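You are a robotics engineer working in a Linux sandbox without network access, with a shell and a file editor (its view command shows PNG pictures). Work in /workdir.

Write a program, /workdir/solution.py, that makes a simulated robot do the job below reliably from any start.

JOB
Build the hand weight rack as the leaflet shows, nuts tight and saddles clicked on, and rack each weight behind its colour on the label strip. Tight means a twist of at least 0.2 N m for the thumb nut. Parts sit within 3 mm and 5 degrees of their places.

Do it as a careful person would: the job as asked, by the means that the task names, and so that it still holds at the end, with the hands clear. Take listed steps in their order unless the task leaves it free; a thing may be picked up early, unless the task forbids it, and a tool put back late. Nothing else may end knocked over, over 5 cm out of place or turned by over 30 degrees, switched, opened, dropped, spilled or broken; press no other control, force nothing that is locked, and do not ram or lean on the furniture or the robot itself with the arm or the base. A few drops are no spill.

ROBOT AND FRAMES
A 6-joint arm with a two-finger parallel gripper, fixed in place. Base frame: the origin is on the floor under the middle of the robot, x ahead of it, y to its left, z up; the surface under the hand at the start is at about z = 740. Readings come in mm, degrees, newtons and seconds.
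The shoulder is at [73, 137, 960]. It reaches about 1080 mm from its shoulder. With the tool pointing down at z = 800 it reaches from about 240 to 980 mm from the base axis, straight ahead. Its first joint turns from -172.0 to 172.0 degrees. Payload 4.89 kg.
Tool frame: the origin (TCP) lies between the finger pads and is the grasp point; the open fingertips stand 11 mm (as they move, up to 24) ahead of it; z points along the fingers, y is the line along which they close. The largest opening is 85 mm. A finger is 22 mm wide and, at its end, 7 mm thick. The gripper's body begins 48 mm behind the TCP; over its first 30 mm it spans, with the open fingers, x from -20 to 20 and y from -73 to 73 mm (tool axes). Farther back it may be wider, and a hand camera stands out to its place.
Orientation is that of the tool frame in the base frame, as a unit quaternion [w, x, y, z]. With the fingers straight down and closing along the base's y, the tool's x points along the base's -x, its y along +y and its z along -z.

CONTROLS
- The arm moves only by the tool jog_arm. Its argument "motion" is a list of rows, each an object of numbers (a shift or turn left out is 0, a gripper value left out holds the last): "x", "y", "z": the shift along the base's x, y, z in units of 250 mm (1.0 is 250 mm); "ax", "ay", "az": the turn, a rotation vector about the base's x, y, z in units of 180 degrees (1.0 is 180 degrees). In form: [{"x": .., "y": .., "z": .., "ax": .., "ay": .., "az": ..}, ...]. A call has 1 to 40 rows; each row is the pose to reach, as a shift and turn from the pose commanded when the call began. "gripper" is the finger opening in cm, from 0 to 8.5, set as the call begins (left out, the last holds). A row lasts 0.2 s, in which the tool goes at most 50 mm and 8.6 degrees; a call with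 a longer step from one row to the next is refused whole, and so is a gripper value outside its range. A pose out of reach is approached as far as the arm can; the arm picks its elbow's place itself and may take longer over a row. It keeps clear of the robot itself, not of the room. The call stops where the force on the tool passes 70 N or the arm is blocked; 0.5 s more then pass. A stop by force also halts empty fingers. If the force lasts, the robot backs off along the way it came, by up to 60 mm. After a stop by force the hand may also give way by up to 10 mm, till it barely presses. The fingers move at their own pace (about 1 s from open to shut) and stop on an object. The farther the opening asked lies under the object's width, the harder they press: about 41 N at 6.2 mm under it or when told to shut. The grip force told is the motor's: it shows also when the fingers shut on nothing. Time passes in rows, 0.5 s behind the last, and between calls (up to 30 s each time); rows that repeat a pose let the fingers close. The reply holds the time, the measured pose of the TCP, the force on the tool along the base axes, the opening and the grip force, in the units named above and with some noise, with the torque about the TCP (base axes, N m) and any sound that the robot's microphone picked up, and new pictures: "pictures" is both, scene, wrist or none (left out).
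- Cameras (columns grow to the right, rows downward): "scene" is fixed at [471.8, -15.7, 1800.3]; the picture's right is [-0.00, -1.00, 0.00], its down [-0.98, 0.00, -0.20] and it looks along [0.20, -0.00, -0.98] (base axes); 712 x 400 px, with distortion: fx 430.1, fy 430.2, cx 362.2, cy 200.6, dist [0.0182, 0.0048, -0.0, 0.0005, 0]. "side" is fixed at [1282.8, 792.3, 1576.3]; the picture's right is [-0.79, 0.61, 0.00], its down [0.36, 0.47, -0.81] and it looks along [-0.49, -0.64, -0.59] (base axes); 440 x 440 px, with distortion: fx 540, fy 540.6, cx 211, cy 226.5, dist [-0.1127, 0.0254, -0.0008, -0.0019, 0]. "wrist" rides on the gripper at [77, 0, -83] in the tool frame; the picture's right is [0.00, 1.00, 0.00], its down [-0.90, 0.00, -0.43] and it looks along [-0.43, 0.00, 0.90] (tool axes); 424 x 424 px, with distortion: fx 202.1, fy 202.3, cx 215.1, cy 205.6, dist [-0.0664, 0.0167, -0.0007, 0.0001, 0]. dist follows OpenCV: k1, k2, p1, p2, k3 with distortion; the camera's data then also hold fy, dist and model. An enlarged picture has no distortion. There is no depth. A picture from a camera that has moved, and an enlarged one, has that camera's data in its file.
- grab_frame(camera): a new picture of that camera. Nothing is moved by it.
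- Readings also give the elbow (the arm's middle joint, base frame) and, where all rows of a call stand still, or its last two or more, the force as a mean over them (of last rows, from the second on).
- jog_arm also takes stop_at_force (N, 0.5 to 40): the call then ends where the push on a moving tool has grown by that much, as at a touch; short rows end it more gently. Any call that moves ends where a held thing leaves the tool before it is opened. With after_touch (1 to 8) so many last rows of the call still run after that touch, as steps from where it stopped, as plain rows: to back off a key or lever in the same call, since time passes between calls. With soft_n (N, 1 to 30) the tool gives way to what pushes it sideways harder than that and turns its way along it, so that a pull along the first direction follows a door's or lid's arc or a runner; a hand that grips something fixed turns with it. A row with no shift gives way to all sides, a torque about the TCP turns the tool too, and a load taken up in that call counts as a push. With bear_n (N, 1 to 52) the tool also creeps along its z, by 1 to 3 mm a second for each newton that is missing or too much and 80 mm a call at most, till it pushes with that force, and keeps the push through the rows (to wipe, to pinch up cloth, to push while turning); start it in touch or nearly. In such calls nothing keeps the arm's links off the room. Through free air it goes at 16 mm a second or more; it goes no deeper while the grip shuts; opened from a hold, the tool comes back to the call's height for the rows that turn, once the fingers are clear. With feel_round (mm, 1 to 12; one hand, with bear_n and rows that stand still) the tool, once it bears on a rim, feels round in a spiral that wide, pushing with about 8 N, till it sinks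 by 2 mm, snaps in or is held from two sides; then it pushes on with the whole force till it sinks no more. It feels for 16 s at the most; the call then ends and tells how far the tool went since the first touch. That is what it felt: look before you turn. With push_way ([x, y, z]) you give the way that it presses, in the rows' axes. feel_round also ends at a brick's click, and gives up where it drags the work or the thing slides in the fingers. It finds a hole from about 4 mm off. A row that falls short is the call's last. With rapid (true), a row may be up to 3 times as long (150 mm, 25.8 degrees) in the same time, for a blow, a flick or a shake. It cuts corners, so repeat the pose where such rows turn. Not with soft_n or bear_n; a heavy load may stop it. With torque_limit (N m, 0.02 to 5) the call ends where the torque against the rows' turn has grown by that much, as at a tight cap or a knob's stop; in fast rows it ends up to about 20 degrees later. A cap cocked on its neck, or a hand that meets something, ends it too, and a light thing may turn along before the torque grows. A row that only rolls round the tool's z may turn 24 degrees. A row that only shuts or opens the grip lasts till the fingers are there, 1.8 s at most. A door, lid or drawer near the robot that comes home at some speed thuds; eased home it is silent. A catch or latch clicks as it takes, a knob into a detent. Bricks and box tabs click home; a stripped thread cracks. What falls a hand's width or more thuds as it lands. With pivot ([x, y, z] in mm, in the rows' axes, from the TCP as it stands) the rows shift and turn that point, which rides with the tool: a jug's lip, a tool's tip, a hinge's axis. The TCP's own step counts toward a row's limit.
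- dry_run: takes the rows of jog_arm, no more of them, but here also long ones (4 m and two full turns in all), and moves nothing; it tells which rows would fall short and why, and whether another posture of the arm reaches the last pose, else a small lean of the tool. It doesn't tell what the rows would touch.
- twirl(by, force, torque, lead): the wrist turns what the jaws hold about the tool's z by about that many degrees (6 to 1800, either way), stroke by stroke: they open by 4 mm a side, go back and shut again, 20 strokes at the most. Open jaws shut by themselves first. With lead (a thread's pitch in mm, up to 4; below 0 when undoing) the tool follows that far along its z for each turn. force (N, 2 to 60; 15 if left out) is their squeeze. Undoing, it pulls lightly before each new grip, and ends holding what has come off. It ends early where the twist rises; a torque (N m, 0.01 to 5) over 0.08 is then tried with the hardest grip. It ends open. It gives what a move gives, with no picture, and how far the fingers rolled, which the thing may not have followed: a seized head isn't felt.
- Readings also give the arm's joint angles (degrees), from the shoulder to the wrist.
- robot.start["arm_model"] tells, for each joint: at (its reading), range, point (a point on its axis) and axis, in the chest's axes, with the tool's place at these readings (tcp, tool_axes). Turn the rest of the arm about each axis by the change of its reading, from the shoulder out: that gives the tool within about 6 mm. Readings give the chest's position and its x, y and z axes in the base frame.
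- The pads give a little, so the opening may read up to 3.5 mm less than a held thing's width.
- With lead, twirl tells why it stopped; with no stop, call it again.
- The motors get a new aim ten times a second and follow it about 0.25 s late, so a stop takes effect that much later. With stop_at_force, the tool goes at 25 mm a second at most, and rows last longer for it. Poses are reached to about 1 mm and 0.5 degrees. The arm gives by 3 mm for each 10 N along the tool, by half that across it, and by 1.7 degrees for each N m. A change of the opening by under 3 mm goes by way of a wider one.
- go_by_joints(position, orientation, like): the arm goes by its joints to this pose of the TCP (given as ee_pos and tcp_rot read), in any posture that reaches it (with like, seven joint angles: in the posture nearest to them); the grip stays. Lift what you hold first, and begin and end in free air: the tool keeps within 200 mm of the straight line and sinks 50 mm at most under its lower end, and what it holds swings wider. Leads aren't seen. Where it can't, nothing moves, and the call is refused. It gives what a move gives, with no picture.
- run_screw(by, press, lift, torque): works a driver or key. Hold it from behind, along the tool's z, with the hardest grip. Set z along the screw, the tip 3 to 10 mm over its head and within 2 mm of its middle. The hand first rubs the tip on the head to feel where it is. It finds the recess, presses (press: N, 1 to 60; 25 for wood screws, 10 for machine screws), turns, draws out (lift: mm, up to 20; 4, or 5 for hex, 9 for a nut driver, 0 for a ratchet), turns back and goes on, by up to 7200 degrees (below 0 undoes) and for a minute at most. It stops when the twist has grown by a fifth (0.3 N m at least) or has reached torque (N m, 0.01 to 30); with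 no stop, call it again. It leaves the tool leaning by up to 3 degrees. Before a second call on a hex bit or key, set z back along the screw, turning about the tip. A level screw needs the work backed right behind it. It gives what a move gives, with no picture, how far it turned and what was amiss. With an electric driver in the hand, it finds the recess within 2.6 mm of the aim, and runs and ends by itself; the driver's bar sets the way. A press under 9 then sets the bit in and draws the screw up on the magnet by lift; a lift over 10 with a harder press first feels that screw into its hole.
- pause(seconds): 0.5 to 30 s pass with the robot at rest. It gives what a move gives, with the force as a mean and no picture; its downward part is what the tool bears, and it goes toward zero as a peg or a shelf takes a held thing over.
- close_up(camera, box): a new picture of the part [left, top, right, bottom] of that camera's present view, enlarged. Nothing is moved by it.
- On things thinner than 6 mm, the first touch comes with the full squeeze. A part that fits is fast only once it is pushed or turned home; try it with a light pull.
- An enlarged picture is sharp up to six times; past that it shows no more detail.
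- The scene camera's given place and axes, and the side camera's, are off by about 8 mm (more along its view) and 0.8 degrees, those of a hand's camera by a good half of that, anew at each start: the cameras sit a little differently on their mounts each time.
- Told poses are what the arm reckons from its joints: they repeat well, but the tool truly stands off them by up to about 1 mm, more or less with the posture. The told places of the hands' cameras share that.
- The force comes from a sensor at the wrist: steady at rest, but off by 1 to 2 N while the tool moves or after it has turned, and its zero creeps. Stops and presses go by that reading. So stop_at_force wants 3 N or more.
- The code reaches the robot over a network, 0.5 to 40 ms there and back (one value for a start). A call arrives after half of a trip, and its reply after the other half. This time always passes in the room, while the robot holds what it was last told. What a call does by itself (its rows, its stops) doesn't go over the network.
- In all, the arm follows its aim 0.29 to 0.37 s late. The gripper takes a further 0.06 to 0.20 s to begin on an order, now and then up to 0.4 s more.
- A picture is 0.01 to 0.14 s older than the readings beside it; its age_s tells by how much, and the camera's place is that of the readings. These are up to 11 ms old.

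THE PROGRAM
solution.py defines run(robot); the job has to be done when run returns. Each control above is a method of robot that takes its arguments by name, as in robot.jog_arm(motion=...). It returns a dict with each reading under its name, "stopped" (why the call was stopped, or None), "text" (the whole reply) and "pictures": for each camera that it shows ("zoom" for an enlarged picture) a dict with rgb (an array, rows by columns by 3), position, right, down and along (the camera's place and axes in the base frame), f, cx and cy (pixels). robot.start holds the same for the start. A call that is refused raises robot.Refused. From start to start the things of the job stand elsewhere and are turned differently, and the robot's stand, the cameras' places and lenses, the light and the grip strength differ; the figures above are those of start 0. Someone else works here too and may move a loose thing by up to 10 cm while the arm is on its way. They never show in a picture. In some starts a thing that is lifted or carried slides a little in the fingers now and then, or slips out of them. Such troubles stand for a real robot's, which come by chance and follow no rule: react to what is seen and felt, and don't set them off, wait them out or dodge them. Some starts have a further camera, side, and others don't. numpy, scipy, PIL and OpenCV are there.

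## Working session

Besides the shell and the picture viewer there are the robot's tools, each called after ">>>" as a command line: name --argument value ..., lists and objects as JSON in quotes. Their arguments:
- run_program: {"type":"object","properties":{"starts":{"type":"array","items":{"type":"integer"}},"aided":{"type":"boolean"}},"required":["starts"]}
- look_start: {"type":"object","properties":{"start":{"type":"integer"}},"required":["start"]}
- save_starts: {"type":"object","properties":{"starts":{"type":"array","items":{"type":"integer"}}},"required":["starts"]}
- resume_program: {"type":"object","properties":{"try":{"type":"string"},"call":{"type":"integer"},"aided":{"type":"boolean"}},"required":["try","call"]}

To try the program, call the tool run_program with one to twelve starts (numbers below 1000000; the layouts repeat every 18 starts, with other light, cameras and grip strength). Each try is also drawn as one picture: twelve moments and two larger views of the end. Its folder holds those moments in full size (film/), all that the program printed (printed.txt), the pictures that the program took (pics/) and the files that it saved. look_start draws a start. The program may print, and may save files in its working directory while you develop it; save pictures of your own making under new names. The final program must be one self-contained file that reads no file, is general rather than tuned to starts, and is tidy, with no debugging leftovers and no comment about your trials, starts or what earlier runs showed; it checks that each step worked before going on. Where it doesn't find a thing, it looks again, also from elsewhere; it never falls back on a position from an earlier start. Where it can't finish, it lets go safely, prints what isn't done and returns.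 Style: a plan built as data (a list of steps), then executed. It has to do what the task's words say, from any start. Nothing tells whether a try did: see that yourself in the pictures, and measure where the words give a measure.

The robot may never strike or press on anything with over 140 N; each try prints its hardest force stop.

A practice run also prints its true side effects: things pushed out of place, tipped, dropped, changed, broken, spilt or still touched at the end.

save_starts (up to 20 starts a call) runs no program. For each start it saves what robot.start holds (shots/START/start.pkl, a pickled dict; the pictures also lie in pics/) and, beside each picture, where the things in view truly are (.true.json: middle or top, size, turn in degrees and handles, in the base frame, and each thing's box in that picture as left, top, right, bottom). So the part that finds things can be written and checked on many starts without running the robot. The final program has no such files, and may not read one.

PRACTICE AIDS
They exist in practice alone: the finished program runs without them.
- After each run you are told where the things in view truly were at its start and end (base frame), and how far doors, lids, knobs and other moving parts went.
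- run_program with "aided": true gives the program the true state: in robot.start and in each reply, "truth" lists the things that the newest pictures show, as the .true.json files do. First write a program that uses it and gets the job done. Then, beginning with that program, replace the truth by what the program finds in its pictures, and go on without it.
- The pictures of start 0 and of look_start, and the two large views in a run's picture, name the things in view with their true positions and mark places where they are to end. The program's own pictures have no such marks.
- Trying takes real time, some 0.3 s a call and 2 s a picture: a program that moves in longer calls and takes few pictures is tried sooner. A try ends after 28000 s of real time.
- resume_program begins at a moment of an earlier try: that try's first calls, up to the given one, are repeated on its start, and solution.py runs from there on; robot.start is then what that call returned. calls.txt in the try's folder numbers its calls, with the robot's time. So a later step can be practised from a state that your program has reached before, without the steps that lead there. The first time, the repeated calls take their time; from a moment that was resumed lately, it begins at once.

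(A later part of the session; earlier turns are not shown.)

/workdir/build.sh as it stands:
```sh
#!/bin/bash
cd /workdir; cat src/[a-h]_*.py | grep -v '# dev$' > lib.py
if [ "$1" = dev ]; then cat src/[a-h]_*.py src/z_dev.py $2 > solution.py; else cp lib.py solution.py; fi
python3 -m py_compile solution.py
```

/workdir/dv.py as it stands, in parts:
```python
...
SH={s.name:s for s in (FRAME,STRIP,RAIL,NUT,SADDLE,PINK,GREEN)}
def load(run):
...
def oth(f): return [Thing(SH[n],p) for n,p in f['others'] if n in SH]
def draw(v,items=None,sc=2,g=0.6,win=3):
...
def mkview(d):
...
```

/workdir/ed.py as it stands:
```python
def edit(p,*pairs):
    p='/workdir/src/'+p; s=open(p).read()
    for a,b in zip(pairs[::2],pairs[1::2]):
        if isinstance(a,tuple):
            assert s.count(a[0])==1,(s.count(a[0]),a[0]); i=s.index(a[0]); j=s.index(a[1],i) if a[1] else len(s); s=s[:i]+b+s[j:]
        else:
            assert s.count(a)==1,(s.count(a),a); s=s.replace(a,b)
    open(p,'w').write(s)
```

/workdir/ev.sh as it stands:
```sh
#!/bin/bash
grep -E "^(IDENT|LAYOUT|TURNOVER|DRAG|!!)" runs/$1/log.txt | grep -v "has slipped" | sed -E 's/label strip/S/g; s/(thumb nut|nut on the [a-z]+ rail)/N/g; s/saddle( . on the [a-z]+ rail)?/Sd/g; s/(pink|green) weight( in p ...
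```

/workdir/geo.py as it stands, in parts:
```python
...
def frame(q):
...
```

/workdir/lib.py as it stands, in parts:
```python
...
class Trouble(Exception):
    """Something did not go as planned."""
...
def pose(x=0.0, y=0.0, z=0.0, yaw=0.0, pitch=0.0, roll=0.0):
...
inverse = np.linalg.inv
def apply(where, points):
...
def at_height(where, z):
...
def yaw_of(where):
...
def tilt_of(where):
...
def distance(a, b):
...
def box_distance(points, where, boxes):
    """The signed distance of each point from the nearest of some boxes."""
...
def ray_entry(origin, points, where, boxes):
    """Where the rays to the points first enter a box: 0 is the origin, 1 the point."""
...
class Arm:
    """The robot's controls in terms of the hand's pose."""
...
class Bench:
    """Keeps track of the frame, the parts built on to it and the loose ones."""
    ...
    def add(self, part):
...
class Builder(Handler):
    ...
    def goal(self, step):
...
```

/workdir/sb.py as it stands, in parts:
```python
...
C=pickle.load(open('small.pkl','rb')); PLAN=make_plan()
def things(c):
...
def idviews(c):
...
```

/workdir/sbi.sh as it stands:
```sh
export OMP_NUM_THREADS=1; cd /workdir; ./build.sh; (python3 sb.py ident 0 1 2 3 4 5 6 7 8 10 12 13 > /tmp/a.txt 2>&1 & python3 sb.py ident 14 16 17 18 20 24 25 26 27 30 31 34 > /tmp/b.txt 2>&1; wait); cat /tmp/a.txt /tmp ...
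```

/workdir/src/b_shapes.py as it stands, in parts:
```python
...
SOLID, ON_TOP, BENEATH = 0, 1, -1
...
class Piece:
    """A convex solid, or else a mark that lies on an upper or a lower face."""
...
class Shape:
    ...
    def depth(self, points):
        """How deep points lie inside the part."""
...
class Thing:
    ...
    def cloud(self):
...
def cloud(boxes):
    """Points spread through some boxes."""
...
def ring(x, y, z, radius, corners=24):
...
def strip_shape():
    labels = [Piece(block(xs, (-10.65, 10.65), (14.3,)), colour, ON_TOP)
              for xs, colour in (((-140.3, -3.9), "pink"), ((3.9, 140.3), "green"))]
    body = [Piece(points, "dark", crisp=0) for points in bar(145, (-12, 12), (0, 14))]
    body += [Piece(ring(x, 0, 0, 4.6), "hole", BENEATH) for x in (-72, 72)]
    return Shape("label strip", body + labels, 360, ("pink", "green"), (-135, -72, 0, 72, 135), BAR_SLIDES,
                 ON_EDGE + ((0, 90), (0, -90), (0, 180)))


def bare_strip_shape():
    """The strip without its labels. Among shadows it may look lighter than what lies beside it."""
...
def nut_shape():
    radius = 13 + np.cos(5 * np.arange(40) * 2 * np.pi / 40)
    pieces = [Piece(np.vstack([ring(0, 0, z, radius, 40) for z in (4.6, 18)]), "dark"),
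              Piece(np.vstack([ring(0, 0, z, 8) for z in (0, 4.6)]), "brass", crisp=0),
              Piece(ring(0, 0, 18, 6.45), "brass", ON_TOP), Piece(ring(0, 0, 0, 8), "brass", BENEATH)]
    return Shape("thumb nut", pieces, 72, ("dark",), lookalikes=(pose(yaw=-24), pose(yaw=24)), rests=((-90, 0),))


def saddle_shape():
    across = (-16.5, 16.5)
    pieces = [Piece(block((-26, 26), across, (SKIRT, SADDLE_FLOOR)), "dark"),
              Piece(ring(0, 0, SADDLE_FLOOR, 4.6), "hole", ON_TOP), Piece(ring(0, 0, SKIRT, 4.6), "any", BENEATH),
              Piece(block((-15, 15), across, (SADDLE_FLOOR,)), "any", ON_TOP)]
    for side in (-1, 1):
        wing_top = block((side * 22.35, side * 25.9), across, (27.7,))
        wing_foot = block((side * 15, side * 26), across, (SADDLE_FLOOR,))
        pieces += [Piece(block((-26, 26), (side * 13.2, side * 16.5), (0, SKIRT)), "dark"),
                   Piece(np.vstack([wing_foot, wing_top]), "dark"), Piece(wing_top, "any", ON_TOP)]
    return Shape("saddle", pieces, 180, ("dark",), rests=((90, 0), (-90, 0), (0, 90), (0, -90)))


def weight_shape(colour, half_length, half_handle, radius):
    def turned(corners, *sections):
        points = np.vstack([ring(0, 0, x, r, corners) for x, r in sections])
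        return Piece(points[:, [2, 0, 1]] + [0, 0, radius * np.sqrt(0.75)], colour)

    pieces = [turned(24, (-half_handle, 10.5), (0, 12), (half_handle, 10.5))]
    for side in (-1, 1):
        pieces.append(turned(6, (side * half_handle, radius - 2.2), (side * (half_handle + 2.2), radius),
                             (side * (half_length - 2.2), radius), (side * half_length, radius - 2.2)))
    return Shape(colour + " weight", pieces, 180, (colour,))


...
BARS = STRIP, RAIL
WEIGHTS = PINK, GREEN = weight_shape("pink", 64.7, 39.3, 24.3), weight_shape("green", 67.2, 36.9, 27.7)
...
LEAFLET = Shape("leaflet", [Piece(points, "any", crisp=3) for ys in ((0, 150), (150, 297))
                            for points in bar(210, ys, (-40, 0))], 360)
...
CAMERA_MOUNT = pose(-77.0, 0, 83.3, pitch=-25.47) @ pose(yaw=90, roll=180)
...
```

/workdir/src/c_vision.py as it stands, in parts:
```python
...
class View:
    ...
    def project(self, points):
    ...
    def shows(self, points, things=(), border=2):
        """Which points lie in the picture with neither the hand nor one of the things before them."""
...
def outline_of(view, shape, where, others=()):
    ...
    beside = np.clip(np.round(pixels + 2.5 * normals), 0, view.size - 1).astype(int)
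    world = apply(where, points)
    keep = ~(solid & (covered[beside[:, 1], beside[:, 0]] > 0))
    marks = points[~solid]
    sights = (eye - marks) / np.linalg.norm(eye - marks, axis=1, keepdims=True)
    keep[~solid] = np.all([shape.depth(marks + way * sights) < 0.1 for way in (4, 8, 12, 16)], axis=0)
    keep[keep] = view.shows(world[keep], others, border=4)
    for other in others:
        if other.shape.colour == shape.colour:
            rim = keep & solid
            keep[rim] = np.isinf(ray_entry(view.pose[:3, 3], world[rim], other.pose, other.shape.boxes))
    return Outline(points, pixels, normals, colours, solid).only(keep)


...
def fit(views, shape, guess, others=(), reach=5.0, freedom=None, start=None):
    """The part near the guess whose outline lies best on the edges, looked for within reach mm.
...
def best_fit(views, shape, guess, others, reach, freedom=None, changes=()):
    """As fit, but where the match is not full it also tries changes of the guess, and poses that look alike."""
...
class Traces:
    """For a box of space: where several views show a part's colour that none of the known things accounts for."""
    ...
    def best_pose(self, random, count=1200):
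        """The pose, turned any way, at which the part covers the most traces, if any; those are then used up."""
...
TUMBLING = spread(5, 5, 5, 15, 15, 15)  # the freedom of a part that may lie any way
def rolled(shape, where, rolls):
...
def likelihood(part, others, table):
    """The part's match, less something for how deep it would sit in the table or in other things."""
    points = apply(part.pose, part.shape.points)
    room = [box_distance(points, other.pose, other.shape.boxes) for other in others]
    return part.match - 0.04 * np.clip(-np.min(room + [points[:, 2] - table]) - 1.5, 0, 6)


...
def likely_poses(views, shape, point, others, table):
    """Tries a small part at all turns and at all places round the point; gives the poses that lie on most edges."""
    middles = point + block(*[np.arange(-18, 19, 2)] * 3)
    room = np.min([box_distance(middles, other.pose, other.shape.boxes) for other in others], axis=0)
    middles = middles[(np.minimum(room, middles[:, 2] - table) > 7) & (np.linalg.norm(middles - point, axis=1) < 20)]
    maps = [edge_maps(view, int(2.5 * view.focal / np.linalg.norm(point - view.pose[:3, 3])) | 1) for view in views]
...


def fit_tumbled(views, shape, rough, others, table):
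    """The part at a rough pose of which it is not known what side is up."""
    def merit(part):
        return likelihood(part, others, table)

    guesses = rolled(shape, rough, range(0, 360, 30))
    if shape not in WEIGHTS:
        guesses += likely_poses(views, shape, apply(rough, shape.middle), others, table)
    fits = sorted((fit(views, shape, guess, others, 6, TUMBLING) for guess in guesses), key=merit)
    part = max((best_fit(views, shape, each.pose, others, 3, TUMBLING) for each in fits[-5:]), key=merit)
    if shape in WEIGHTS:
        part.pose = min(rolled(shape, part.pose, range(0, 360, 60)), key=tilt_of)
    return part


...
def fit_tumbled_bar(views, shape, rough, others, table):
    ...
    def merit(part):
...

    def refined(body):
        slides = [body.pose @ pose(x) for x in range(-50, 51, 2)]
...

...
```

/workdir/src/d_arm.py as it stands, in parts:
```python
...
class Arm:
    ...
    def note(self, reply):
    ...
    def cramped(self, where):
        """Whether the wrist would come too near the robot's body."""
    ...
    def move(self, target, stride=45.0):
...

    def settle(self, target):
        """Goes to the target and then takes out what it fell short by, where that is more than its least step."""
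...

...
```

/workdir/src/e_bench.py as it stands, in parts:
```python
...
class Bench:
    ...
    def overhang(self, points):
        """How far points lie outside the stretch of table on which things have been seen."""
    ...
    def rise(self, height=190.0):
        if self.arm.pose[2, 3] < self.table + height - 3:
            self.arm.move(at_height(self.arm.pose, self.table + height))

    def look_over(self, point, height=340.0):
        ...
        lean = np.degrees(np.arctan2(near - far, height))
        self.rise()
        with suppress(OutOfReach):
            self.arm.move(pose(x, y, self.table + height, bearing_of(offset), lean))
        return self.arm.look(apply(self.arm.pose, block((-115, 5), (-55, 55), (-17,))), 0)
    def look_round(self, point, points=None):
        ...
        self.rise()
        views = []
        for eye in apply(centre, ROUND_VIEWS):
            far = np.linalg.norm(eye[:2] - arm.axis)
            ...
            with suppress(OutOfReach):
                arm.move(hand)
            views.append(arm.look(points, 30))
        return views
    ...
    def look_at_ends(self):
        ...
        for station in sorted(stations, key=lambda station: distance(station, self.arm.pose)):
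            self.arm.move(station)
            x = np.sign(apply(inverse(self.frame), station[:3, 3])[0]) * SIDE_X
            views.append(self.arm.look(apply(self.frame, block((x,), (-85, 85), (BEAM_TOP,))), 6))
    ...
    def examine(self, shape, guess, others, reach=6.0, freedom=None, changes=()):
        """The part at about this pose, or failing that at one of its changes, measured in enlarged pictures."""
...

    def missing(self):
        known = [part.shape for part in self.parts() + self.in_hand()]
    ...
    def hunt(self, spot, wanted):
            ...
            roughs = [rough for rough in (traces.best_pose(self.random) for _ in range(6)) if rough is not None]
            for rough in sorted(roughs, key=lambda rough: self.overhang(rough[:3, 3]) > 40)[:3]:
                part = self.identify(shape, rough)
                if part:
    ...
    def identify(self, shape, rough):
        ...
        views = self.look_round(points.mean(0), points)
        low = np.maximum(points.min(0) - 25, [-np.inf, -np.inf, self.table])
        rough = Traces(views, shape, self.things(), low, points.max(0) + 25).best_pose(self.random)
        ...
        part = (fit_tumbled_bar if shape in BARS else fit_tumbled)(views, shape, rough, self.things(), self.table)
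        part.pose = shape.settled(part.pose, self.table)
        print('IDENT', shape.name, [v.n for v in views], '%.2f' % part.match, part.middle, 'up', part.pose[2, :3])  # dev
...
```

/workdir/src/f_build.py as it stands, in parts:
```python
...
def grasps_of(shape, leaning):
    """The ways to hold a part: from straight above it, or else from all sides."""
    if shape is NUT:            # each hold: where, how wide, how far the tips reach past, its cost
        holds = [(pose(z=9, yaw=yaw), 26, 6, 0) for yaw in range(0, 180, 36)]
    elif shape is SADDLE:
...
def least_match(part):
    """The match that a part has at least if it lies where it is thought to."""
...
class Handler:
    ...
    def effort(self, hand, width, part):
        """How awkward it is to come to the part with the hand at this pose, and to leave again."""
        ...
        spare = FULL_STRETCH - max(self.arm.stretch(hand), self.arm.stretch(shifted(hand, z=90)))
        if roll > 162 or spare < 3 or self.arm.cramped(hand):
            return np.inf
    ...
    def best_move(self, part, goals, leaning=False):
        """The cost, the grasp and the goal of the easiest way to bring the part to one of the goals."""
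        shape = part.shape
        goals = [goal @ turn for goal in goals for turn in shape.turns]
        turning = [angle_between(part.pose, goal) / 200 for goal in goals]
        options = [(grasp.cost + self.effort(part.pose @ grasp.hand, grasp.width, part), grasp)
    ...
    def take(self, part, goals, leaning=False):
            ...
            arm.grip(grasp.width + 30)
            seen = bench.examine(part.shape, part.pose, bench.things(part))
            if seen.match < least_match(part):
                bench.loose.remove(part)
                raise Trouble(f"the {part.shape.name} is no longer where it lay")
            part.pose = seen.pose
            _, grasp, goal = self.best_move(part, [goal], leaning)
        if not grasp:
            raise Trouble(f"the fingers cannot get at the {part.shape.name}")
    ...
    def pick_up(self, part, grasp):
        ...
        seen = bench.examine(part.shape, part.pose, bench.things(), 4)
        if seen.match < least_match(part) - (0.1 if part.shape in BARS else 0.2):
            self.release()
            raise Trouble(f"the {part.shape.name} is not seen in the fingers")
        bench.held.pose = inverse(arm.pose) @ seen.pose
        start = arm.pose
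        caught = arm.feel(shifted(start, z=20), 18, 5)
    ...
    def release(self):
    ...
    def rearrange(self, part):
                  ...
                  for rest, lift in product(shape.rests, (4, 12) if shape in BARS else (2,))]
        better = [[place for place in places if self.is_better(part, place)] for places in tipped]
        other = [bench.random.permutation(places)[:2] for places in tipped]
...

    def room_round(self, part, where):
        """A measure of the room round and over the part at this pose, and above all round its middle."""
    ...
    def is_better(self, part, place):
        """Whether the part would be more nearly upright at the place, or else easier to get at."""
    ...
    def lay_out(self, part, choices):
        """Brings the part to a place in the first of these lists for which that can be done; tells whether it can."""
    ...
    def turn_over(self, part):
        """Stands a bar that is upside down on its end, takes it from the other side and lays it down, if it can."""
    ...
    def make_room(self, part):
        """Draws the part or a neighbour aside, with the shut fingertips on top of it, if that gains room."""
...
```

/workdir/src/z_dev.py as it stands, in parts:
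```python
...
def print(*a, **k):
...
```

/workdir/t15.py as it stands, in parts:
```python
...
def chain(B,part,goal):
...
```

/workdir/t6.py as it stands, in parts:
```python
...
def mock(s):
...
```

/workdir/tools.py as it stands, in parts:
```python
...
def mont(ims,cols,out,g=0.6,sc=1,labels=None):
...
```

View /workdir/v/a.png

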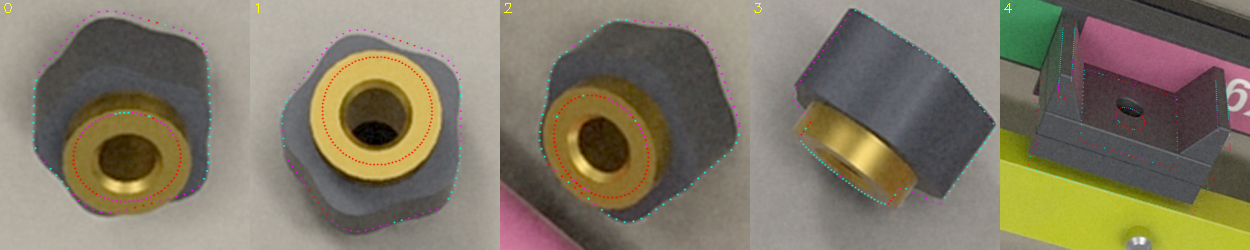

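```bash
cd /workdir && export OMP_NUM_THREADS=1 && python3 - <<'E'
from sb import *
def mk(r,h):
    radius = 13 + np.cos(5 * np.arange(40) * 2 * np.pi / 40)
    pieces = [Piece(np.vstack([ring(0, 0, z, radius, 40) for z in (h, 18)]), "dark"),
              Piece(np.vstack([ring(0, 0, z, r) for z in (0, h)]), "brass", crisp=0),
              Piece(ring(0, 0, 18, 6.45), "brass", ON_TOP), Piece(ring(0, 0, 0, r), "brass", BENEATH)]
    return Shape("thumb nut", pieces, 72, ("dark",), lookalikes=(pose(yaw=-24), pose(yaw=24)))
D=[(idviews(C[i]),pickle.load(open(f'/tmp/p{i}.pkl','rb')),things(C[i])) for i in (31,1,4,5,14,0)]
for r in (9.1,9.4,9.7):
    print(r,[(h,round(np.mean([best_fit(v,mk(r,h),p,T,3,TUMBLING).match for v,p,T in D]),2).item()) for h in (4.6,5,5.4,6)])
E
python3 - <<'E'
from ed import edit
edit('c_vision.py','if other.shape.colour == shape.colour:','if shape.colour in other.shape.clues:')
E
./build.sh; python3 - <<'E'
from dv import *
import collections
R=collections.defaultdict(list)
for run in ('020_start226','020_start229','014_start181','014_start184','014_start187'):
    V=load(run)
    for v in V.values():
        for f in v.fits:
            if f['ns'][0]==v.n and f['start'] is None and ('inspect' in f['who'] or 'measure_frame' in f['who']) and f['match']>.4:
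                t=fit([V[n] for n in f['ns']],SH[f['shape']],f['guess'],oth(f),f['reach'],f['freedom'])
                R[f['shape']].append((t.match-f['match'],distance(t.pose,f['pose']),t.match))
for k,a in R.items(): a=np.array(a); print(k,len(a),'dmatch %.2f..%.2f'%(a[:,0].min(),a[:,0].max()),'dpos %.2f'%a[:,1].max(),'min %.2f'%a[:,2].min())
E
```

```text
9.1 [(4.6, 0.78), (5, 0.82), (5.4, 0.8), (6, 0.78)]
9.4 [(4.6, 0.87), (5, 0.89), (5.4, 0.88), (6, 0.85)]
9.7 [(4.6, 0.87), (5, 0.88), (5.4, 0.87), (6, 0.84)]
frame 68 dmatch -0.01..0.00 dpos 0.01 min 0.59
label strip 7 dmatch -0.03..0.14 dpos 6.07 min 0.97
rail 8 dmatch -0.00..0.01 dpos 0.29 min 0.94
thumb nut 9 dmatch 0.00..0.00 dpos 0.00 min 0.59
saddle 31 dmatch -0.01..0.02 dpos 0.47 min 0.85
pink weight 11 dmatch 0.00..0.34 dpos 1.14 min 0.92
green weight 11 dmatch 0.00..0.20 dpos 0.84 min 0.90
```

```bash
cd /workdir && export OMP_NUM_THREADS=1 && python3 - <<'E'
from ed import edit
edit('b_shapes.py','for z in (4.6, 18)]','for z in (5, 18)]','[ring(0, 0, z, 8) for z in (0, 4.6)]','[ring(0, 0, z, 9.5) for z in (0, 5)]','Piece(ring(0, 0, 0, 8), "brass"','Piece(ring(0, 0, 0, 9.5), "brass"')
E
./build.sh; python3 - <<'E'
from sb import *
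for i in (11,19,28,35,17):
    c=C[i]; sh=SH[c['name']]; T=things(c); tr=np.array(c['truth']['centre']); table=T[0].pose[2,3]; R=np.random.default_rng(0)
    vs=[mkview(d) for d in c['sets'][0]]; spot=np.r_[np.mean([v.pose[:2,3] for v in vs],0),table]
    t=Traces(vs,sh,T,spot-[260,260,0],spot+[260,260,150]); f0=t.field.ravel().copy()
    def ev(p): near=np.linalg.norm(t.points-p,axis=1)<12; return '%.1f'%f0[near].mean()
    print(i,'truth',ev(tr),end=': ')
    for _ in range(6):
        r=t.best_pose(R); m=apply(r,sh.middle); print(apply(inverse(T[0].pose),m).astype(int).tolist(),ev(m),end=' ')
    print()
E
```

```text
11 truth -1.0: [-14, -10, 15] 0.5 [-77, -10, 15] 0.5 [46, -10, 14] 0.5 [107, -11, 15] 0.4 [-143, 14, 15] 0.2 [130, 95, 17] 0.4 
19 truth -1.0: [69, 10, 15] 1.0 [34, -30, 79] 0.8 [77, -12, 86] 0.6 [-129, -24, 10] 0.4 [-69, -42, 12] 0.5 [-14, -35, 21] 0.3 
28 truth 0.1: [-8, -16, 10] 0.7 [-49, -15, 11] 0.7 [31, -15, 11] 0.7 [66, -13, 12] 0.7 [101, -17, 8] 0.7 [-76, -16, 33] 0.7 
35 truth -0.8: [164, 97, 12] 0.6 [142, 32, 9] 0.5 [32, -11, 11] 0.6 [69, -12, 10] 0.7 [107, -12, 11] 0.7 [-5, -11, 12] 0.7 
17 truth 0.7: [141, 29, 9] 0.7 [94, -12, 9] 0.7 [54, -12, 9] 0.7 [-111, 90, 8] 0.7 [-73, 92, 8] 0.6 [-35, 92, 10] 0.6 
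```

```bash
cd /workdir && export OMP_NUM_THREADS=1 && python3 - <<'E'
from sb import *
for i in (2,6,10,14,17,20,24,27,30,31,34):
    c=C[i]; sh=SH[c['name']]; T=things(c); tr=np.array(c['truth']['centre']); table=T[0].pose[2,3]; R=np.random.default_rng(0)
    vs=[mkview(d) for d in c['sets'][0]]; spot=np.r_[np.mean([v.pose[:2,3] for v in vs],0),table]
    t=Traces(vs,sh,T,spot-[260,260,0],spot+[260,260,150])
    def ev(p):
        out=[]
        for v in vs:
            rgb=cv2.GaussianBlur(v.rgb,(0,0),.8); w=int(90*v.focal/390)|1
            g=cv2.morphologyEx(cv2.blur(rgb,(5,5)),cv2.MORPH_CLOSE,np.ones((w,w),np.uint8))
            pts=p+ring(0,0,0,9,8); pts=pts[v.shows(pts,T)]
            for x,y in v.project(pts)[0].round().astype(int):
                out.append(((rgb[y,x].max()+3)/(g[y,x].max()+3),(rgb[y,x,2]+3)/(g[y,x,2]+3),(rgb[y,x,0]+3)/(g[y,x,0]+3),np.log((rgb[y,x,2]+3)/(rgb[y,x,0]+3))))
        return np.median(out,0)
    ms=[apply(t.best_pose(R),sh.middle) for _ in range(4)]
    print(i,ev(tr),np.median([ev(m) for m in ms if np.linalg.norm(m-tr)>30],0))
E
```

```text
2 [ 0.38  0.56  0.35 -0.12] [ 0.33  0.4   0.32 -0.2 ]
6 [0.43 0.49 0.39 0.13] [ 0.33  0.37  0.34 -0.26]
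10 [ 0.42  0.52  0.42 -0.03] [ 0.41  0.38  0.41 -0.38]
14 [ 0.39  0.33  0.38 -0.07] [ 0.38  0.37  0.38 -0.2 ]
17 [ 0.51  0.35  0.54 -0.96] [ 0.46  0.49  0.46 -0.25]
20 [0.4  0.49 0.36 0.09] [ 0.33  0.33  0.35 -0.2 ]
24 [ 0.42  0.44  0.42 -0.28] [ 0.46  0.58  0.47 -0.29]
27 [ 0.41  0.36  0.41 -0.34] [ 0.48  0.55  0.48 -0.34]
30 [ 0.26  0.37  0.26 -0.08] [ 0.59  0.54  0.59 -0.38]
31 [ 0.48  0.27  0.48 -0.72] [ 0.4   0.35  0.43 -0.28]
34 [ 0.4   0.39  0.4  -0.12] [ 0.45  0.45  0.47 -0.17]
```

```bash
cd /workdir && W=2500 ./ev.sh 020_start230 | sed 's/.*312 drop/312 drop/' | cut -c1-330; grep -E "^(FIT|CALL) (36[5-9]|37[01]) " runs/020_start230/log.txt | sed -E 's/ +/ /g; s/F \[[^]]*\] M \[[^]]*\]//' | cut -c1-90 | head -9; for s in 224 225; do W=9000 ./ev.sh 020_start$s | sed -E 's/ID N [0-9]+ ([0-9.]+) \[[^]]*\] up \[[^ ]+ [^ ]+ ([^]]+)\]/\1 z\2/g; s/LAY N/L/g' | sed 's/!! [0-9]* drop Sd.*//' | cut -c1-600; done; W=9000 ./ev.sh 020_start229 | sed 's/.*928 drop/928 drop/' | cut -c1-300;  W=9000 ./ev.sh 020_start226 | sed 's/.*1492 drop/1492 drop/' | cut -c1-300
```

```text
312 drop N tilt [-168 29 127] | ID N 331 0.33 [818 -9.38 753] up [-0.08 0.61 -0.79 | ID N 339 0.24 [824 -114 752] up [-0.38 -0.25 -0.89 | ID N 347 0.23 [615 -303 757] up [-0.83 0.55 -0.06] | !! 373 N: the N is not seen in  | ID N 391 0.77 [820 -10 748] up [-0. 0. 1.] | !! 410 N: the N is not seen in  | ID N 428 0.31 [821 -10 747

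CALL 368 jog_arm {'stop_at_force': 6} t 623.0 [821.0, -10.1, 767.1]  gap 38.0 0.0 
CALL 370 jog_arm {'gripper': 0.0} t 625.5 [821.0, -10.0, 767.2]  gap 25.6 43.0 
FIT 371 pick_up examine thumb nut 0.00 [ 0. -0. 0.] [-0. 0. 0.]
!! 220 drop N tilt [-172 -35 134] | 0.62 z0. | DRAG N [-1. 12 0.] | 0.58 z-0. | L 90 | 0.63 z-0.01 | L 90 | 0.67 z-0. | L 0 | !! 432 drop N tilt [-246 -57 106] | 0.59 z1. | DRAG N [-19 23 0.] | 0.57 z-0.99 | L 90 | 0.76 z0. | L 0 | 

!! 224 drop N tilt [-200 -226 60] | 0.42 z-0.98 | 0.33 z-0.15 | 0.28 z-0.95 | ID N 286 0.71 [705 106 753 up [-0.5 0.86 -0.] | L 0 | !! 369 drop N tilt [-23 -123 58] | 0.71 z-0. | L 90 | 0.61 z-0. | L 90 | 0.63 z-0. | L 90 | 0.57 z-0. | L 90 | 0.62 z0. | L 90 | 0.56 z-0. | L 0 | !! 617 N: the N does not lie so that it can be fit | 

928 drop W tilt [-81 -125 150] | LAY W 0 | !! 999 W:  met something on their way to the W | !! 1019 W:  met something on their way to the W | !! 1039 W:  met something on their way to the W | !! 1059 W:  met something on their way to the W | !! 1078 W:  met something on their way to the W | !! 1098 

1492 drop W plain [108 16 173] | ID W 1510 0.85 [643 -207 809] up [-0.84 0. 0.55] | DRAG W [-64 -108 0.] | ID W 1535 0.81 [643 -206 809] up [0.84 -0. 0.55] | DRAG W [-113 -69 0.] | ID W 1560 0.86 [643 -206 809] up [-0.84 0. 0.55] | DRAG W [-111 -71 0.] | !! 1566 crash 893, in _djog | 
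```

```bash
cd /workdir && export OMP_NUM_THREADS=1; grep -E "^JOG (999|1019) " runs/020_start229/log.txt | sed -E 's/ +/ /g' | cut -c1-170; python3 - <<'E'
from sb import *
V=load('020_start229'); n=max(k for k in V if k<999); m=min(k for k in V if k>1006)
S=pickle.load(open('runs/020_start229/states.pkl','rb')); s=S[999]; F=np.array(s['frame']); print((inverse(F)@np.array(s['leaflet']))[:3,3])
mont([draw(V[n],sc=.8),draw(V[m],[],sc=.8)],2,'v/a.png',1,1,[n,m])
E
```

```text
JOG 999 take reach_round feel [655. 46. 781.] y43 t0 by [ 0.15 -0.96 -42.14] err [-0.25 -0.04 10.74] [-0.1 -0.02 0.18] gap 40.0 F [-0.5, -0.1, 0.9]
JOG 1019 take reach_round feel [655. 46. 781.] y43 t0 by [ -0.22 -0.03 -41.96] err [-0.08 -0.27 10.56] [-0.29 0. 0.37] gap 40.0 F [-0.5, -0.1, 1.0]
[  -2.1  -135.32    4.4 ]
```

View /workdir/v/a.png

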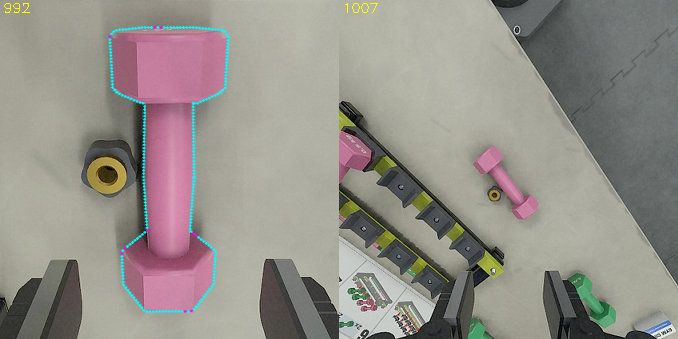

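```bash
cd /workdir && export OMP_NUM_THREADS=1 && python3 - <<'E'
from ed import edit
edit('d_arm.py','''    def settle(self, target):''','''    def go_home(self):
        """Goes back to the first pose by the joints, which frees an arm that the robot's body hems in."""
        start = self.robot.start
        self.note(self.robot.go_by_joints(position=start["ee_pos"], orientation=start["tcp_rot"],
                                          like=start["joint angles"]))

    def settle(self, target):''')
edit('e_bench.py',
'''            self.arm.move(at_height(self.arm.pose, self.table + height))
''','''            self.arm.move(pose(*self.arm.pose[:2, 3], self.table + height, yaw_of(self.arm.pose)))

    def fly(self, target):
        """Takes the empty hand to a pose high over the table."""
        self.rise()
        try:
            self.arm.move(target)
        except OutOfReach:
            self.arm.go_home()
            self.arm.move(target)
''',
'''        self.rise()
        with suppress(OutOfReach):
            self.arm.move(pose(x, y,''','''        with suppress(OutOfReach):
            self.fly(pose(x, y,''',
'''        self.rise()
        views = []
        for eye''','''        views = []
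        for eye''',
'''                arm.move(hand)
''','''                self.fly(hand)
''',
'''        self.rise()
        views = []
        for station''','''        views = []
        for station''',
'''            self.arm.move(station)
''','''            self.fly(station)
''',
'''            for rough in sorted(roughs, key=lambda rough: self.overhang(rough[:3, 3]) > 40)[:3]:
''','''            roughs = [rough for rough in roughs if self.overhang(rough[:3, 3]) < 200]
            for rough in sorted(roughs, key=lambda rough: self.overhang(rough[:3, 3]) > 40)[:3]:
''',
('        low = np.maximum(points.min(0) - 25','        part.pose = shape.settled'),
'''        if shape in (*BARS, *WEIGHTS):
            low = np.maximum(points.min(0) - 25, [-np.inf, -np.inf, self.table])
            rough = Traces(views, shape, self.things(), low, points.max(0) + 25).best_pose(self.random)
        if rough is None:
            return None
        part = (fit_tumbled_bar if shape in BARS else fit_tumbled)(views, shape, rough, self.things(), self.table)
''',
'''    def missing(self):''','''    def hidden(self, part):
        """Whether other things stand between the camera and much of the part."""
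        eye = (self.arm.pose @ CAMERA_MOUNT)[:3, 3]
        entries = [ray_entry(eye, part.cloud, thing.pose, thing.shape.boxes) for thing in self.things(part)]
        return (np.min(entries, axis=0) < 0.98).mean() > 0.6

    def missing(self):''')
edit('c_vision.py','np.arange(-18, 19, 2)','np.arange(-20, 21, 2)','axis=1) < 20)]','axis=1) < 22)]',
'''    guesses = rolled(shape, rough, range(0, 360, 30))
    if shape not in WEIGHTS:
        guesses += likely''','''    if shape in WEIGHTS:
        guesses = rolled(shape, rough, range(0, 60, 10))
    else:
        guesses = [rough] + likely''',
('''    def merit(part):
        room = [box_distance(part.cloud''','    def refined'),'''    def merit(part):
        return likelihood(part, others, table)

''',
'''    points = apply(part.pose, part.shape.points)
    room =''','''    points = part.cloud if part.shape in BARS else apply(part.pose, part.shape.points)
    room =''')
edit('c_vision.py','part.cloud if part.shape in BARS else apply(part.pose, part.shape.points)','apply(part.pose, np.vstack([part.shape.points, part.shape.cloud[part.shape.depth(part.shape.cloud) > -1]]))')
edit('c_vision.py','''    points = apply(part.pose, np.vstack([part.shape.points, part.shape.cloud[part.shape.depth(part.shape.cloud) > -1]]))
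''','''    shape = part.shape
    points = apply(part.pose, np.vstack([shape.points, shape.cloud[shape.depth(shape.cloud) > -1]]))
''')
edit('b_shapes.py','pieces, 180, (colour,))','pieces, 180, (colour,), rests=((25, 0), (-25, 0)))')
edit('f_build.py','for yaw in range(0, 180, 36)]','for yaw in range(0, 180, 18 if leaning else 36)]',
'self.arm.cramped(hand):','self.arm.cramped(hand @ pose(z=60)):',
'''            seen = bench.examine(part.shape, part.pose, bench.things(part))
            if seen.match < least_match(part):
                bench.loose.remove(part)
                raise Trouble(f"the {part.shape.name} is no longer where it lay")
            part.pose = seen.pose
''','''            seen = bench.examine(part.shape, part.pose, bench.things(part))
            if seen.match > least_match(part):
                part.pose = seen.pose
            elif not bench.hidden(part):
                bench.loose.remove(part)
                raise Trouble(f"the {part.shape.name} is no longer where it lay")
''',
'''        if seen.match < least_match(part) - (0.1 if part.shape in BARS else 0.2):
            self.release()
            raise Trouble(f"the {part.shape.name} is not seen in the fingers")
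        bench.held.pose = inverse(arm.pose) @ seen.pose
''','''        if seen.match > least_match(part) - (0.1 if part.shape in BARS else 0.2):
            bench.held.pose = inverse(arm.pose) @ seen.pose
        elif not bench.hidden(part):
            self.release()
            raise Trouble(f"the {part.shape.name} is not seen in the fingers")
''')
E
bash sbi.sh; cat t15.py | head -50
```

```text
0 th 0.91 | 1 th 0.94 | 2 sa 0.51 BAD 4 t81/90| 3 sa 0.71 | 4 th 0.95 | 5 th 0.95 | 6 sa 0.89 | 7 sa 0.80 | 8 th 0.84 | 10 sa 0.72 | 12 pi 0.85 | 13 gr 0.86 | 
14 th 0.75 | 16 th 0.93 | 17 th 0.86 | 18 th 0.82 | 20 sa 0.83 | 24 th 0.83 | 25 sa 0.61 | 26 sa 0.66 | 27 th 0.87 | 30 sa 0.85 | 31 th 0.87 | 34 th 0.85 | 
"""kinematic chain of recovery moves from logged situations"""
from idb import *; import t6, lib
from multiprocessing import Pool
def chain(B,part,goal):
    b=B.bench; log=[]; lib.print=lambda *a: log.append(' '.join(map(str,(a[0][:4],)+a[2:]))) if a[0]!='TURNOVER' else log.append('TURN')
    class Go(Exception): pass
    def take(p,places,leaning):
        c,g,pl=B.best_move(part,places,True); log[-1]+=' c%.0f w%.0f t%.0f/%.0f'%(c,g.width,tilt_of(part.pose@g.hand),tilt_of(pl@g.hand))
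        if part.shape in BARS:
            r=np.degrees(np.arctan2(pl[2,1],pl[2,2])); r=0 if abs(r)<55 else np.sign(r)*90 if abs(r)<120 else r
            pl=pose(*apply(pl,part.shape.middle)[:2],b.table,bearing_of(pl[:3,0]))@part.shape.resting(0,r)
        part.pose=shifted(pl,z=b.table-apply(pl,part.shape.points)[:,2].min()); raise Go
    def travel(t):
        f=sys._getframe(1).f_locals
        if 'mover' in f: f['mover'].pose=shifted(f['mover'].pose,*f['way'])
        else: part.pose=f['upright']
        raise Go
    B.take=take; B.travel=travel; B.arm.grip=lambda g:0
    for _ in range(6):
        if tilt_of(part.pose)<2 and B.best_move(part,[goal])[0]<np.inf: return log+['OK']
        try: B.rearrange(part)
        except Go: pass
        except Trouble: return log+['NOGET']
    return log+['LOOP']
def case(i):
    c=S[i]; sh=SH[c['name']]; V=[mk(v) for v in c['views']]; o=others(c); B=t6.mock(int(c['run'].split('start')[1])%18); b=B.bench
    st=pickle.load(open('runs/%s/states.pkl'%c['run'],'rb')); st=st[min(st)]
    b.spots=[Thing(SH[n],np.array(p)) for n,p in st['spots']]; b.frame=o[0].pose; b.table=b.frame[2,3]; b.leaflet=o[-1]
    b.loose=[t for t in o[1:-1] if not b.over_frame(t.middle)]; b.built={k:Thing(t.shape,inverse(b.frame)@t.pose) for k,t in enumerate(o[1:-1]) if b.over_frame(t.middle)}
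    try: P=np.load('/tmp/id%d.npy'%i)
    except OSError: P=sh.settled(fit_tumbled_bar(V,sh,c['rough'],o,b.table).pose,b.table); np.save('/tmp/id%d.npy'%i,P)
    part=Thing(sh,P); b.add(part)
    return B,part,B.goal(B.plan[min(len(b.built),2) if sh is STRIP or b.built else 1])
def one(i):
    B,part,g=case(i); t=time.time(); a='%d %s t%.0f y%.0f'%(i,part.shape.name[-4:],tilt_of(part.pose),apply(inverse(B.bench.facing),part.middle)[1])
    return a+' '+'; '.join(chain(B,part,g))+' %.0fs'%(time.time()-t)
if __name__=='__main__':
    for l in Pool(2).imap_unordered(one,[int(a) for a in sys.argv[1:]]): print(l,flush=True)
```

```bash
cd /workdir && export OMP_NUM_THREADS=1 && mkdir -p poses && cp /tmp/p[0-9]*.pkl poses/ && cat > t17.py <<'E'
"""kinematic recovery chains for the logged small-part cases (small.pkl, poses/)"""
import t15, t6, lib
from sb import *
from multiprocessing import Pool
def case(i):
    c=C[i]; B=t6.mock(int(c['run'].split('start')[1])%18); b=B.bench; s=c['state']
    b.spots=[Thing(SH[n],np.array(p)) for n,p in s['spots']]; b.frame=np.array(s['frame']); b.table=b.frame[2,3]; b.leaflet=Thing(LEAFLET,np.array(s['leaflet']))
    b.loose=[Thing(SH[n],np.array(p)) for n,p in s['loose']]; b.built={B.plan[j]:Thing(B.plan[j].shape,np.array(p)) for j,p in s['built'].items()}
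    part=Thing(SH[c['name']],pickle.load(open(f'poses/p{i}.pkl','rb'))); b.add(part)
    return B,part,B.goal([e for e in B.plan if e.shape is part.shape and e not in b.built][0])
def one(i):
    B,part,g=case(i); t=time.time(); a='%d %s t%.0f:'%(i,part.shape.name[:2],tilt_of(part.pose))
    import re
    return a+re.sub(r' w\d+|\.|True| (?= )','',' '+'; '.join(t15.chain(B,part,g))).replace('LAYO','L').replace('DRAG','D')+' %.0fs'%(time.time()-t)
if __name__=='__main__':
    for l in Pool(2).imap_unordered(one,[int(a) for a in sys.argv[1:]]): print(l[:170],flush=True)
E
sed -i 's/^        part.pose=shifted(pl,z=b.table/        if part.shape in WEIGHTS: pl=pose(*pl[:2,3],b.table,bearing_of(pl[:3,0]))\n&/' t15.py
timeout 570 python3 t17.py 0 1 2 3 4 5 7 10 12 13 14 17 18 20 24 25 30 31
```

```text
multiprocessing.pool.RemoteTraceback: 
"""
Traceback (most recent call last):
  File "/workdir/t17.py", line 14, in one
    return a+re.sub(r' w\d+|\.|True| (?= )','',' '+'; '.join(t15.chain(B,part,g))).replace('LAYO','L').replace('DRAG','D')+' %.0fs'%(time.time()-t)
                                                             ~~~~~~~~~^^^^^^^^^^
  File "/workdir/t15.py", line 22, in chain
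    try: B.rearrange(part)
         ~~~~~~~~~~~^^^^^^
  File "/workdir/lib.py", line 1576, in rearrange
    or self.make_room(part) or self.lay_out(part, other)):
                               ~~~~~~~~~~~~^^^^^^^^^^^^^
  File "/workdir/lib.py", line 1596, in lay_out
    place = self.take(part, places, leaning=True)
  File "/workdir/t15.py", line 8, in take
    c,g,pl=B.best_move(part,places,True); log[-1]+=' c%.0f w%.0f t%.0f/%.0f'%(c,g.width,tilt_of(part.pose@g.hand),tilt_of(pl@g.hand))
                                          ~~~^^^^
IndexError: list index out of range
"""

The above exception was the direct cause of the following exception:

Traceback (most recent call last):
  File "/workdir/t17.py", line 16, in <module>
    for l in Pool(2).imap_unordered(one,[int(a) for a in sys.argv[1:]]): print(l[:170],flush=True)
             ~~~~~~~~~~~~~~~~~~~~~~^^^^^^^^^^^^^^^^^^^^^^^^^^^^^^^^^^^^
IndexError: list index out of range
```

```bash
cd /workdir && export OMP_NUM_THREADS=1 && cat > build.sh <<'E'
#!/bin/bash
cd /workdir; cat src/[a-h]_*.py > lib.py
if [ "$1" = dev ]; then cat lib.py src/z_dev.py $2 > solution.py; else grep -v '# dev$' lib.py > solution.py; fi
python3 -m py_compile solution.py
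E
./build.sh; timeout 570 python3 t17.py 0 1 2 3 4 5 7 10 12 13 14 17 18 20 24 25 30 31 2>&1 | tail -20
```

```text
0 th t90: D [-2 12 0]  1; L 90 c2 t6/18; L 0 c15 t36/54; OK 20s
2 sa t81: L 0 c8 t45/36; OK 9s
3 sa t91: L 0 c8 t61/30; OK 8s
4 th t90: L 0 c11 t42/48; OK 9s
1 th t180: L 90 c17 t30/60; L 90 c1 t0/0; L 90 c1 t0/0; L 90 c1 t0/0; L 90 c1 t0/0; L 90 c1 t0/0; LOOP 76s
5 th t90: L 0 c12 t54/36; OK 32s
7 sa t90: L 0 c18 t54/36; OK 14s
10 sa t90: L 0 c9 t30/60; OK 10s
12 pi t13: L 0 c2 t20/12; OK 14s
14 th t90: L 0 c12 t42/48; OK 15s
13 gr t57: D [ -64 -108 0]  10; L 0 c4 t46/16; OK 107s
18 th t180: L 90 c10 t30/60; L 0 c13 t36/54; OK 93s
20 sa t0: OK 0s
24 th t0: OK 0s
25 sa t90: L 90 c11 t0/0; L 0 c10 t42/48; OK 29s
17 th t180: D [26 33 0]  11; D [-5 4 0]  1; NOGET 216s
30 sa t180: L 90 c21 t30/60; L 0 c10 t42/48; OK 38s
31 th t180: L 90 c10 t42/48; L 0 c11 t48/42; OK 38s
```

```bash
cd /workdir && export OMP_NUM_THREADS=1 && python3 - <<'E'
from ed import edit
edit('b_shapes.py','''    return Shape("thumb nut", pieces, 72, ("dark",), lookalikes=(pose(yaw=-24), pose(yaw=24)), rests=((-90, 0),))''',
'''    return Shape("thumb nut", pieces, 72, ("dark",), lookalikes=(pose(yaw=-24), pose(yaw=24)),
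                 rests=((-90, 0), (180, 0)))''','(0, 90), (0, -90)))\n\n\ndef weight','(0, 90), (0, -90), (0, 180)))\n\n\ndef weight')
edit('f_build.py',
('        better = [[place for place in places if self.is_better','            bench.loose.remove(part)'),
'''        handy = ([place for place in places if self.can_right(part, place)] for places in tipped
                 if shape not in BARS and not self.can_right(part, part.pose))
        better = ([place for place in places if self.is_better(part, place)] for places in tipped)
        other = (bench.random.permutation(places)[:2] for places in tipped)
        if not (self.lay_out(part, [spots]) or self.turn_over(part) or self.lay_out(part, handy)
                or self.lay_out(part, better) or self.make_room(part) or self.lay_out(part, other)):
''',
'''    def room_round(self''','''    def can_right(self, part, place):
        """Whether at this place the part could be taken in a way that allows it to be set upright."""
        return any(self.effort(place @ grasp.hand, grasp.width, part) < np.inf
                   for grasp in grasps_of(part.shape, True) if tilt_of(grasp.hand) < 55)

    def room_round(self''')
E
./build.sh; timeout 570 python3 t17.py 0 1 17 18 25 30 31 2>&1 | tail -20
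```

```text
0 th t90: L 90 c2 t6/18; L 90 c0 t0/0; L 0 c18 t42/48; OK 23s
1 th t180: L 90 c17 t42/48; L 0 c18 t42/48; OK 38s
18 th t180: L 90 c10 t30/60; L 0 c13 t36/54; OK 102s
25 sa t90: L 90 c11 t0/0; L 0 c10 t42/48; OK 32s
30 sa t180: L 90 c21 t30/60; L 0 c10 t42/48; OK 41s
31 th t180: L 90 c10 t42/48; L 0 c11 t48/42; OK 41s
17 th t180: D [26 33 0]  11; L 180 c4 t0/0; L 90 c11 t30/60; L 0 c12 t42/48; OK 382s
```

```bash
cd /workdir && rm -rf src_v6 && cp -r src src_v6 && cat > x6.py <<'E'

def _run(robot):
    arm = Arm(robot); bench = Bench(arm, [])
    for way in ([(220, -607, 992, -70, 0, 0), (53, -699, 960, -91, -41, 0), (-110, -604, 992, -88, -28, 15)], [(220, -607, 992, -70, 0, 0), (15, -750, 963, -90, -40, 0), (-146, -696, 990, -89, -30, -20)]):
        for w in way:
            try: arm.move(pose(*w))
            except OutOfReach: print('short', arm.pose[:3, 3].round())
        try: bench.fly(pose(470, -400, 930, -45)); print('ok', arm.pose[:3, 3].round(), arm.reading['joint angles'])
        except Exception as e: print('no', e)
E
./build.sh dev x6.py
```

```text
(no output)
```

>>> run_program --starts '[228]' --aided true

```text
start 228: the program ran to its end; ended at 25 s after 12 calls; force stops 0; side effects: none; picture: runs/021_start228/film.png
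truly, at the start (base frame, mm): hand weight rack frame middle [629.0, -272.0, 780.0], turned -131.0 degrees; rack rail middle [554.0, -164.0, 751.0], turned -135.0 degrees; rack rail middle [509.0, -130.0, 751.0], turned -137.0 degrees; label strip middle [538.0, 0.0, 747.0], turned -133.0 degrees; vinyl hand weight middle [855.0, 38.0, 761.0], turned -38.0 degrees; vinyl hand weight middle [721.0, 137.0, 761.0], turned -44.0 degrees; vinyl hand weight middle [862.0, -72.0, 764.0], turned -39.0 degrees; vinyl hand weight middle [779.0, 76.0, 764.0], turned -49.0 degrees; thumb nut middle [692.0, 21.0, 749.0], turned -135.0 degrees; rack saddle middle [316.0, -270.0, 754.0], turned 128.0 degrees; rack saddle middle [363.0, -367.0, 754.0], turned -121.0 degrees; rack saddle middle [426.0, -417.0, 754.0], turned -114.0 degrees; rack saddle middle [548.0, -550.0, 754.0], turned -116.0 degrees; thumb nut middle [747.0, -50.0, 749.0], turned -141.0 degrees; rack saddle middle [198.0, -396.0, 754.0], turned -118.0 degrees; rack saddle middle [252.0, -322.0, 754.0], turned -158.0 degrees
truly, at the end (base frame, mm): hand weight rack frame middle [629.0, -272.0, 780.0], turned -131.0 degrees; rack rail middle [554.0, -164.0, 751.0], turned -135.0 degrees; rack rail middle [509.0, -130.0, 751.0], turned -137.0 degrees; label strip middle [538.0, 0.0, 747.0], turned -133.0 degrees; vinyl hand weight middle [855.0, 38.0, 761.0], turned -38.0 degrees; vinyl hand weight middle [721.0, 137.0, 761.0], turned -44.0 degrees; vinyl hand weight middle [862.0, -72.0, 764.0], turned -39.0 degrees; vinyl hand weight middle [779.0, 76.0, 764.0], turned -49.0 degrees; thumb nut middle [692.0, 21.0, 749.0], turned -135.0 degrees; rack saddle middle [316.0, -270.0, 754.0], turned 128.0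 degrees; rack saddle middle [363.0, -367.0, 754.0], turned -121.0 degrees; rack saddle middle [426.0, -417.0, 754.0], turned -114.0 degrees; rack saddle middle [548.0, -550.0, 754.0], turned -116.0 degrees; thumb nut middle [747.0, -50.0, 749.0], turned -141.0 degrees; rack saddle middle [198.0, -396.0, 754.0], turned -118.0 degrees; rack saddle middle [252.0, -322.0, 754.0], turned -158.0 degrees
5 short [  30. -685.  965.]
6 ok [ 470. -399.  930.] [-57.7, 16.1, 0.0, 104.0, 120.1, 90.2, -12.3]
11 short [ -38. -732.  972.]
12 ok [ 470. -400.  930.] [-57.7, 16.1, 0.0, 104.0, 120.2, 90.1, -12.4]
```

```bash
cd /workdir && python3 - <<'E'
from dv import *
ways=[]
for run,n in (('020_start228',463),('020_start227',680)):
    V=load(run); ks=[k for k in sorted(V) if k<=n][-4:]; ways.append([V[k].hand.round(6).tolist() for k in ks])
open('x6.py','w').write(f'''
def _run(robot):
    arm = Arm(robot); bench = Bench(arm, [])
    for way in {ways}:
        for w in way:
            try: arm.move(np.array(w))
            except OutOfReach: print('short', arm.pose[:3, 3].round())
        try: bench.fly(pose(470, -400, 930, -45)); print('ok', arm.pose[:3, 3].round(), arm.reading['joint angles'])
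        except Exception as e: print('no', e)
''')
E
./build.sh dev x6.py
```

```text
(no output)
```

>>> run_program --starts '[228]' --aided true

```text
start 228: the program ran to its end; ended at 40 s after 18 calls; force stops 0; side effects: none; picture: runs/022_start228/film.png
truly, at the start (base frame, mm): hand weight rack frame middle [629.0, -272.0, 780.0], turned -131.0 degrees; rack rail middle [554.0, -164.0, 751.0], turned -135.0 degrees; rack rail middle [509.0, -130.0, 751.0], turned -137.0 degrees; label strip middle [538.0, 0.0, 747.0], turned -133.0 degrees; vinyl hand weight middle [855.0, 38.0, 761.0], turned -38.0 degrees; vinyl hand weight middle [721.0, 137.0, 761.0], turned -44.0 degrees; vinyl hand weight middle [862.0, -72.0, 764.0], turned -39.0 degrees; vinyl hand weight middle [779.0, 76.0, 764.0], turned -49.0 degrees; thumb nut middle [692.0, 21.0, 749.0], turned -135.0 degrees; rack saddle middle [316.0, -270.0, 754.0], turned 128.0 degrees; rack saddle middle [363.0, -367.0, 754.0], turned -121.0 degrees; rack saddle middle [426.0, -417.0, 754.0], turned -114.0 degrees; rack saddle middle [548.0, -550.0, 754.0], turned -116.0 degrees; thumb nut middle [747.0, -50.0, 749.0], turned -141.0 degrees; rack saddle middle [198.0, -396.0, 754.0], turned -118.0 degrees; rack saddle middle [252.0, -322.0, 754.0], turned -158.0 degrees
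truly, at the end (base frame, mm): hand weight rack frame middle [629.0, -272.0, 780.0], turned -131.0 degrees; rack rail middle [554.0, -164.0, 751.0], turned -135.0 degrees; rack rail middle [509.0, -130.0, 751.0], turned -137.0 degrees; label strip middle [538.0, 0.0, 747.0], turned -133.0 degrees; vinyl hand weight middle [855.0, 38.0, 761.0], turned -38.0 degrees; vinyl hand weight middle [721.0, 137.0, 761.0], turned -44.0 degrees; vinyl hand weight middle [862.0, -72.0, 764.0], turned -39.0 degrees; vinyl hand weight middle [779.0, 76.0, 764.0], turned -49.0 degrees; thumb nut middle [692.0, 21.0, 749.0], turned -135.0 degrees; rack saddle middle [316.0, -270.0, 754.0], turned 128.0 degrees; rack saddle middle [363.0, -367.0, 754.0], turned -121.0 degrees; rack saddle middle [426.0, -417.0, 754.0], turned -114.0 degrees; rack saddle middle [548.0, -550.0, 754.0], turned -116.0 degrees; thumb nut middle [747.0, -50.0, 749.0], turned -141.0 degrees; rack saddle middle [198.0, -396.0, 754.0], turned -118.0 degrees; rack saddle middle [252.0, -322.0, 754.0], turned -158.0 degrees
3 short [ 108. -414. 1024.]
11 ok [ 470. -400.  930.] [-57.9, 16.1, 0.0, 104.0, 120.1, 89.7, -13.4]
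14 short [ -40. -622.  972.]
18 ok [ 468. -401.  931.] [-58.1, 15.9, 0.0, 104.2, 120.2, 89.8, -13.1]
```

```bash
cd /workdir && grep go_by runs/022_start228/log.txt | cut -c1-330
```

```text
CALL 10 go_by_joints {'position': [523.9, 199.1, 1032.3], 'orientation': [0.0, 0.0, 1.0, 0.0], 'like': [7.8, 1.4, 0.0, 104.9, 106.4, 90.0, 7.9]} t 19.1 [523.6, 199.3, 1032.1] F [-0.4, 0.0, 0.0] M [0.01, -0.06, 0.0] gap 85.2 0.0  
```

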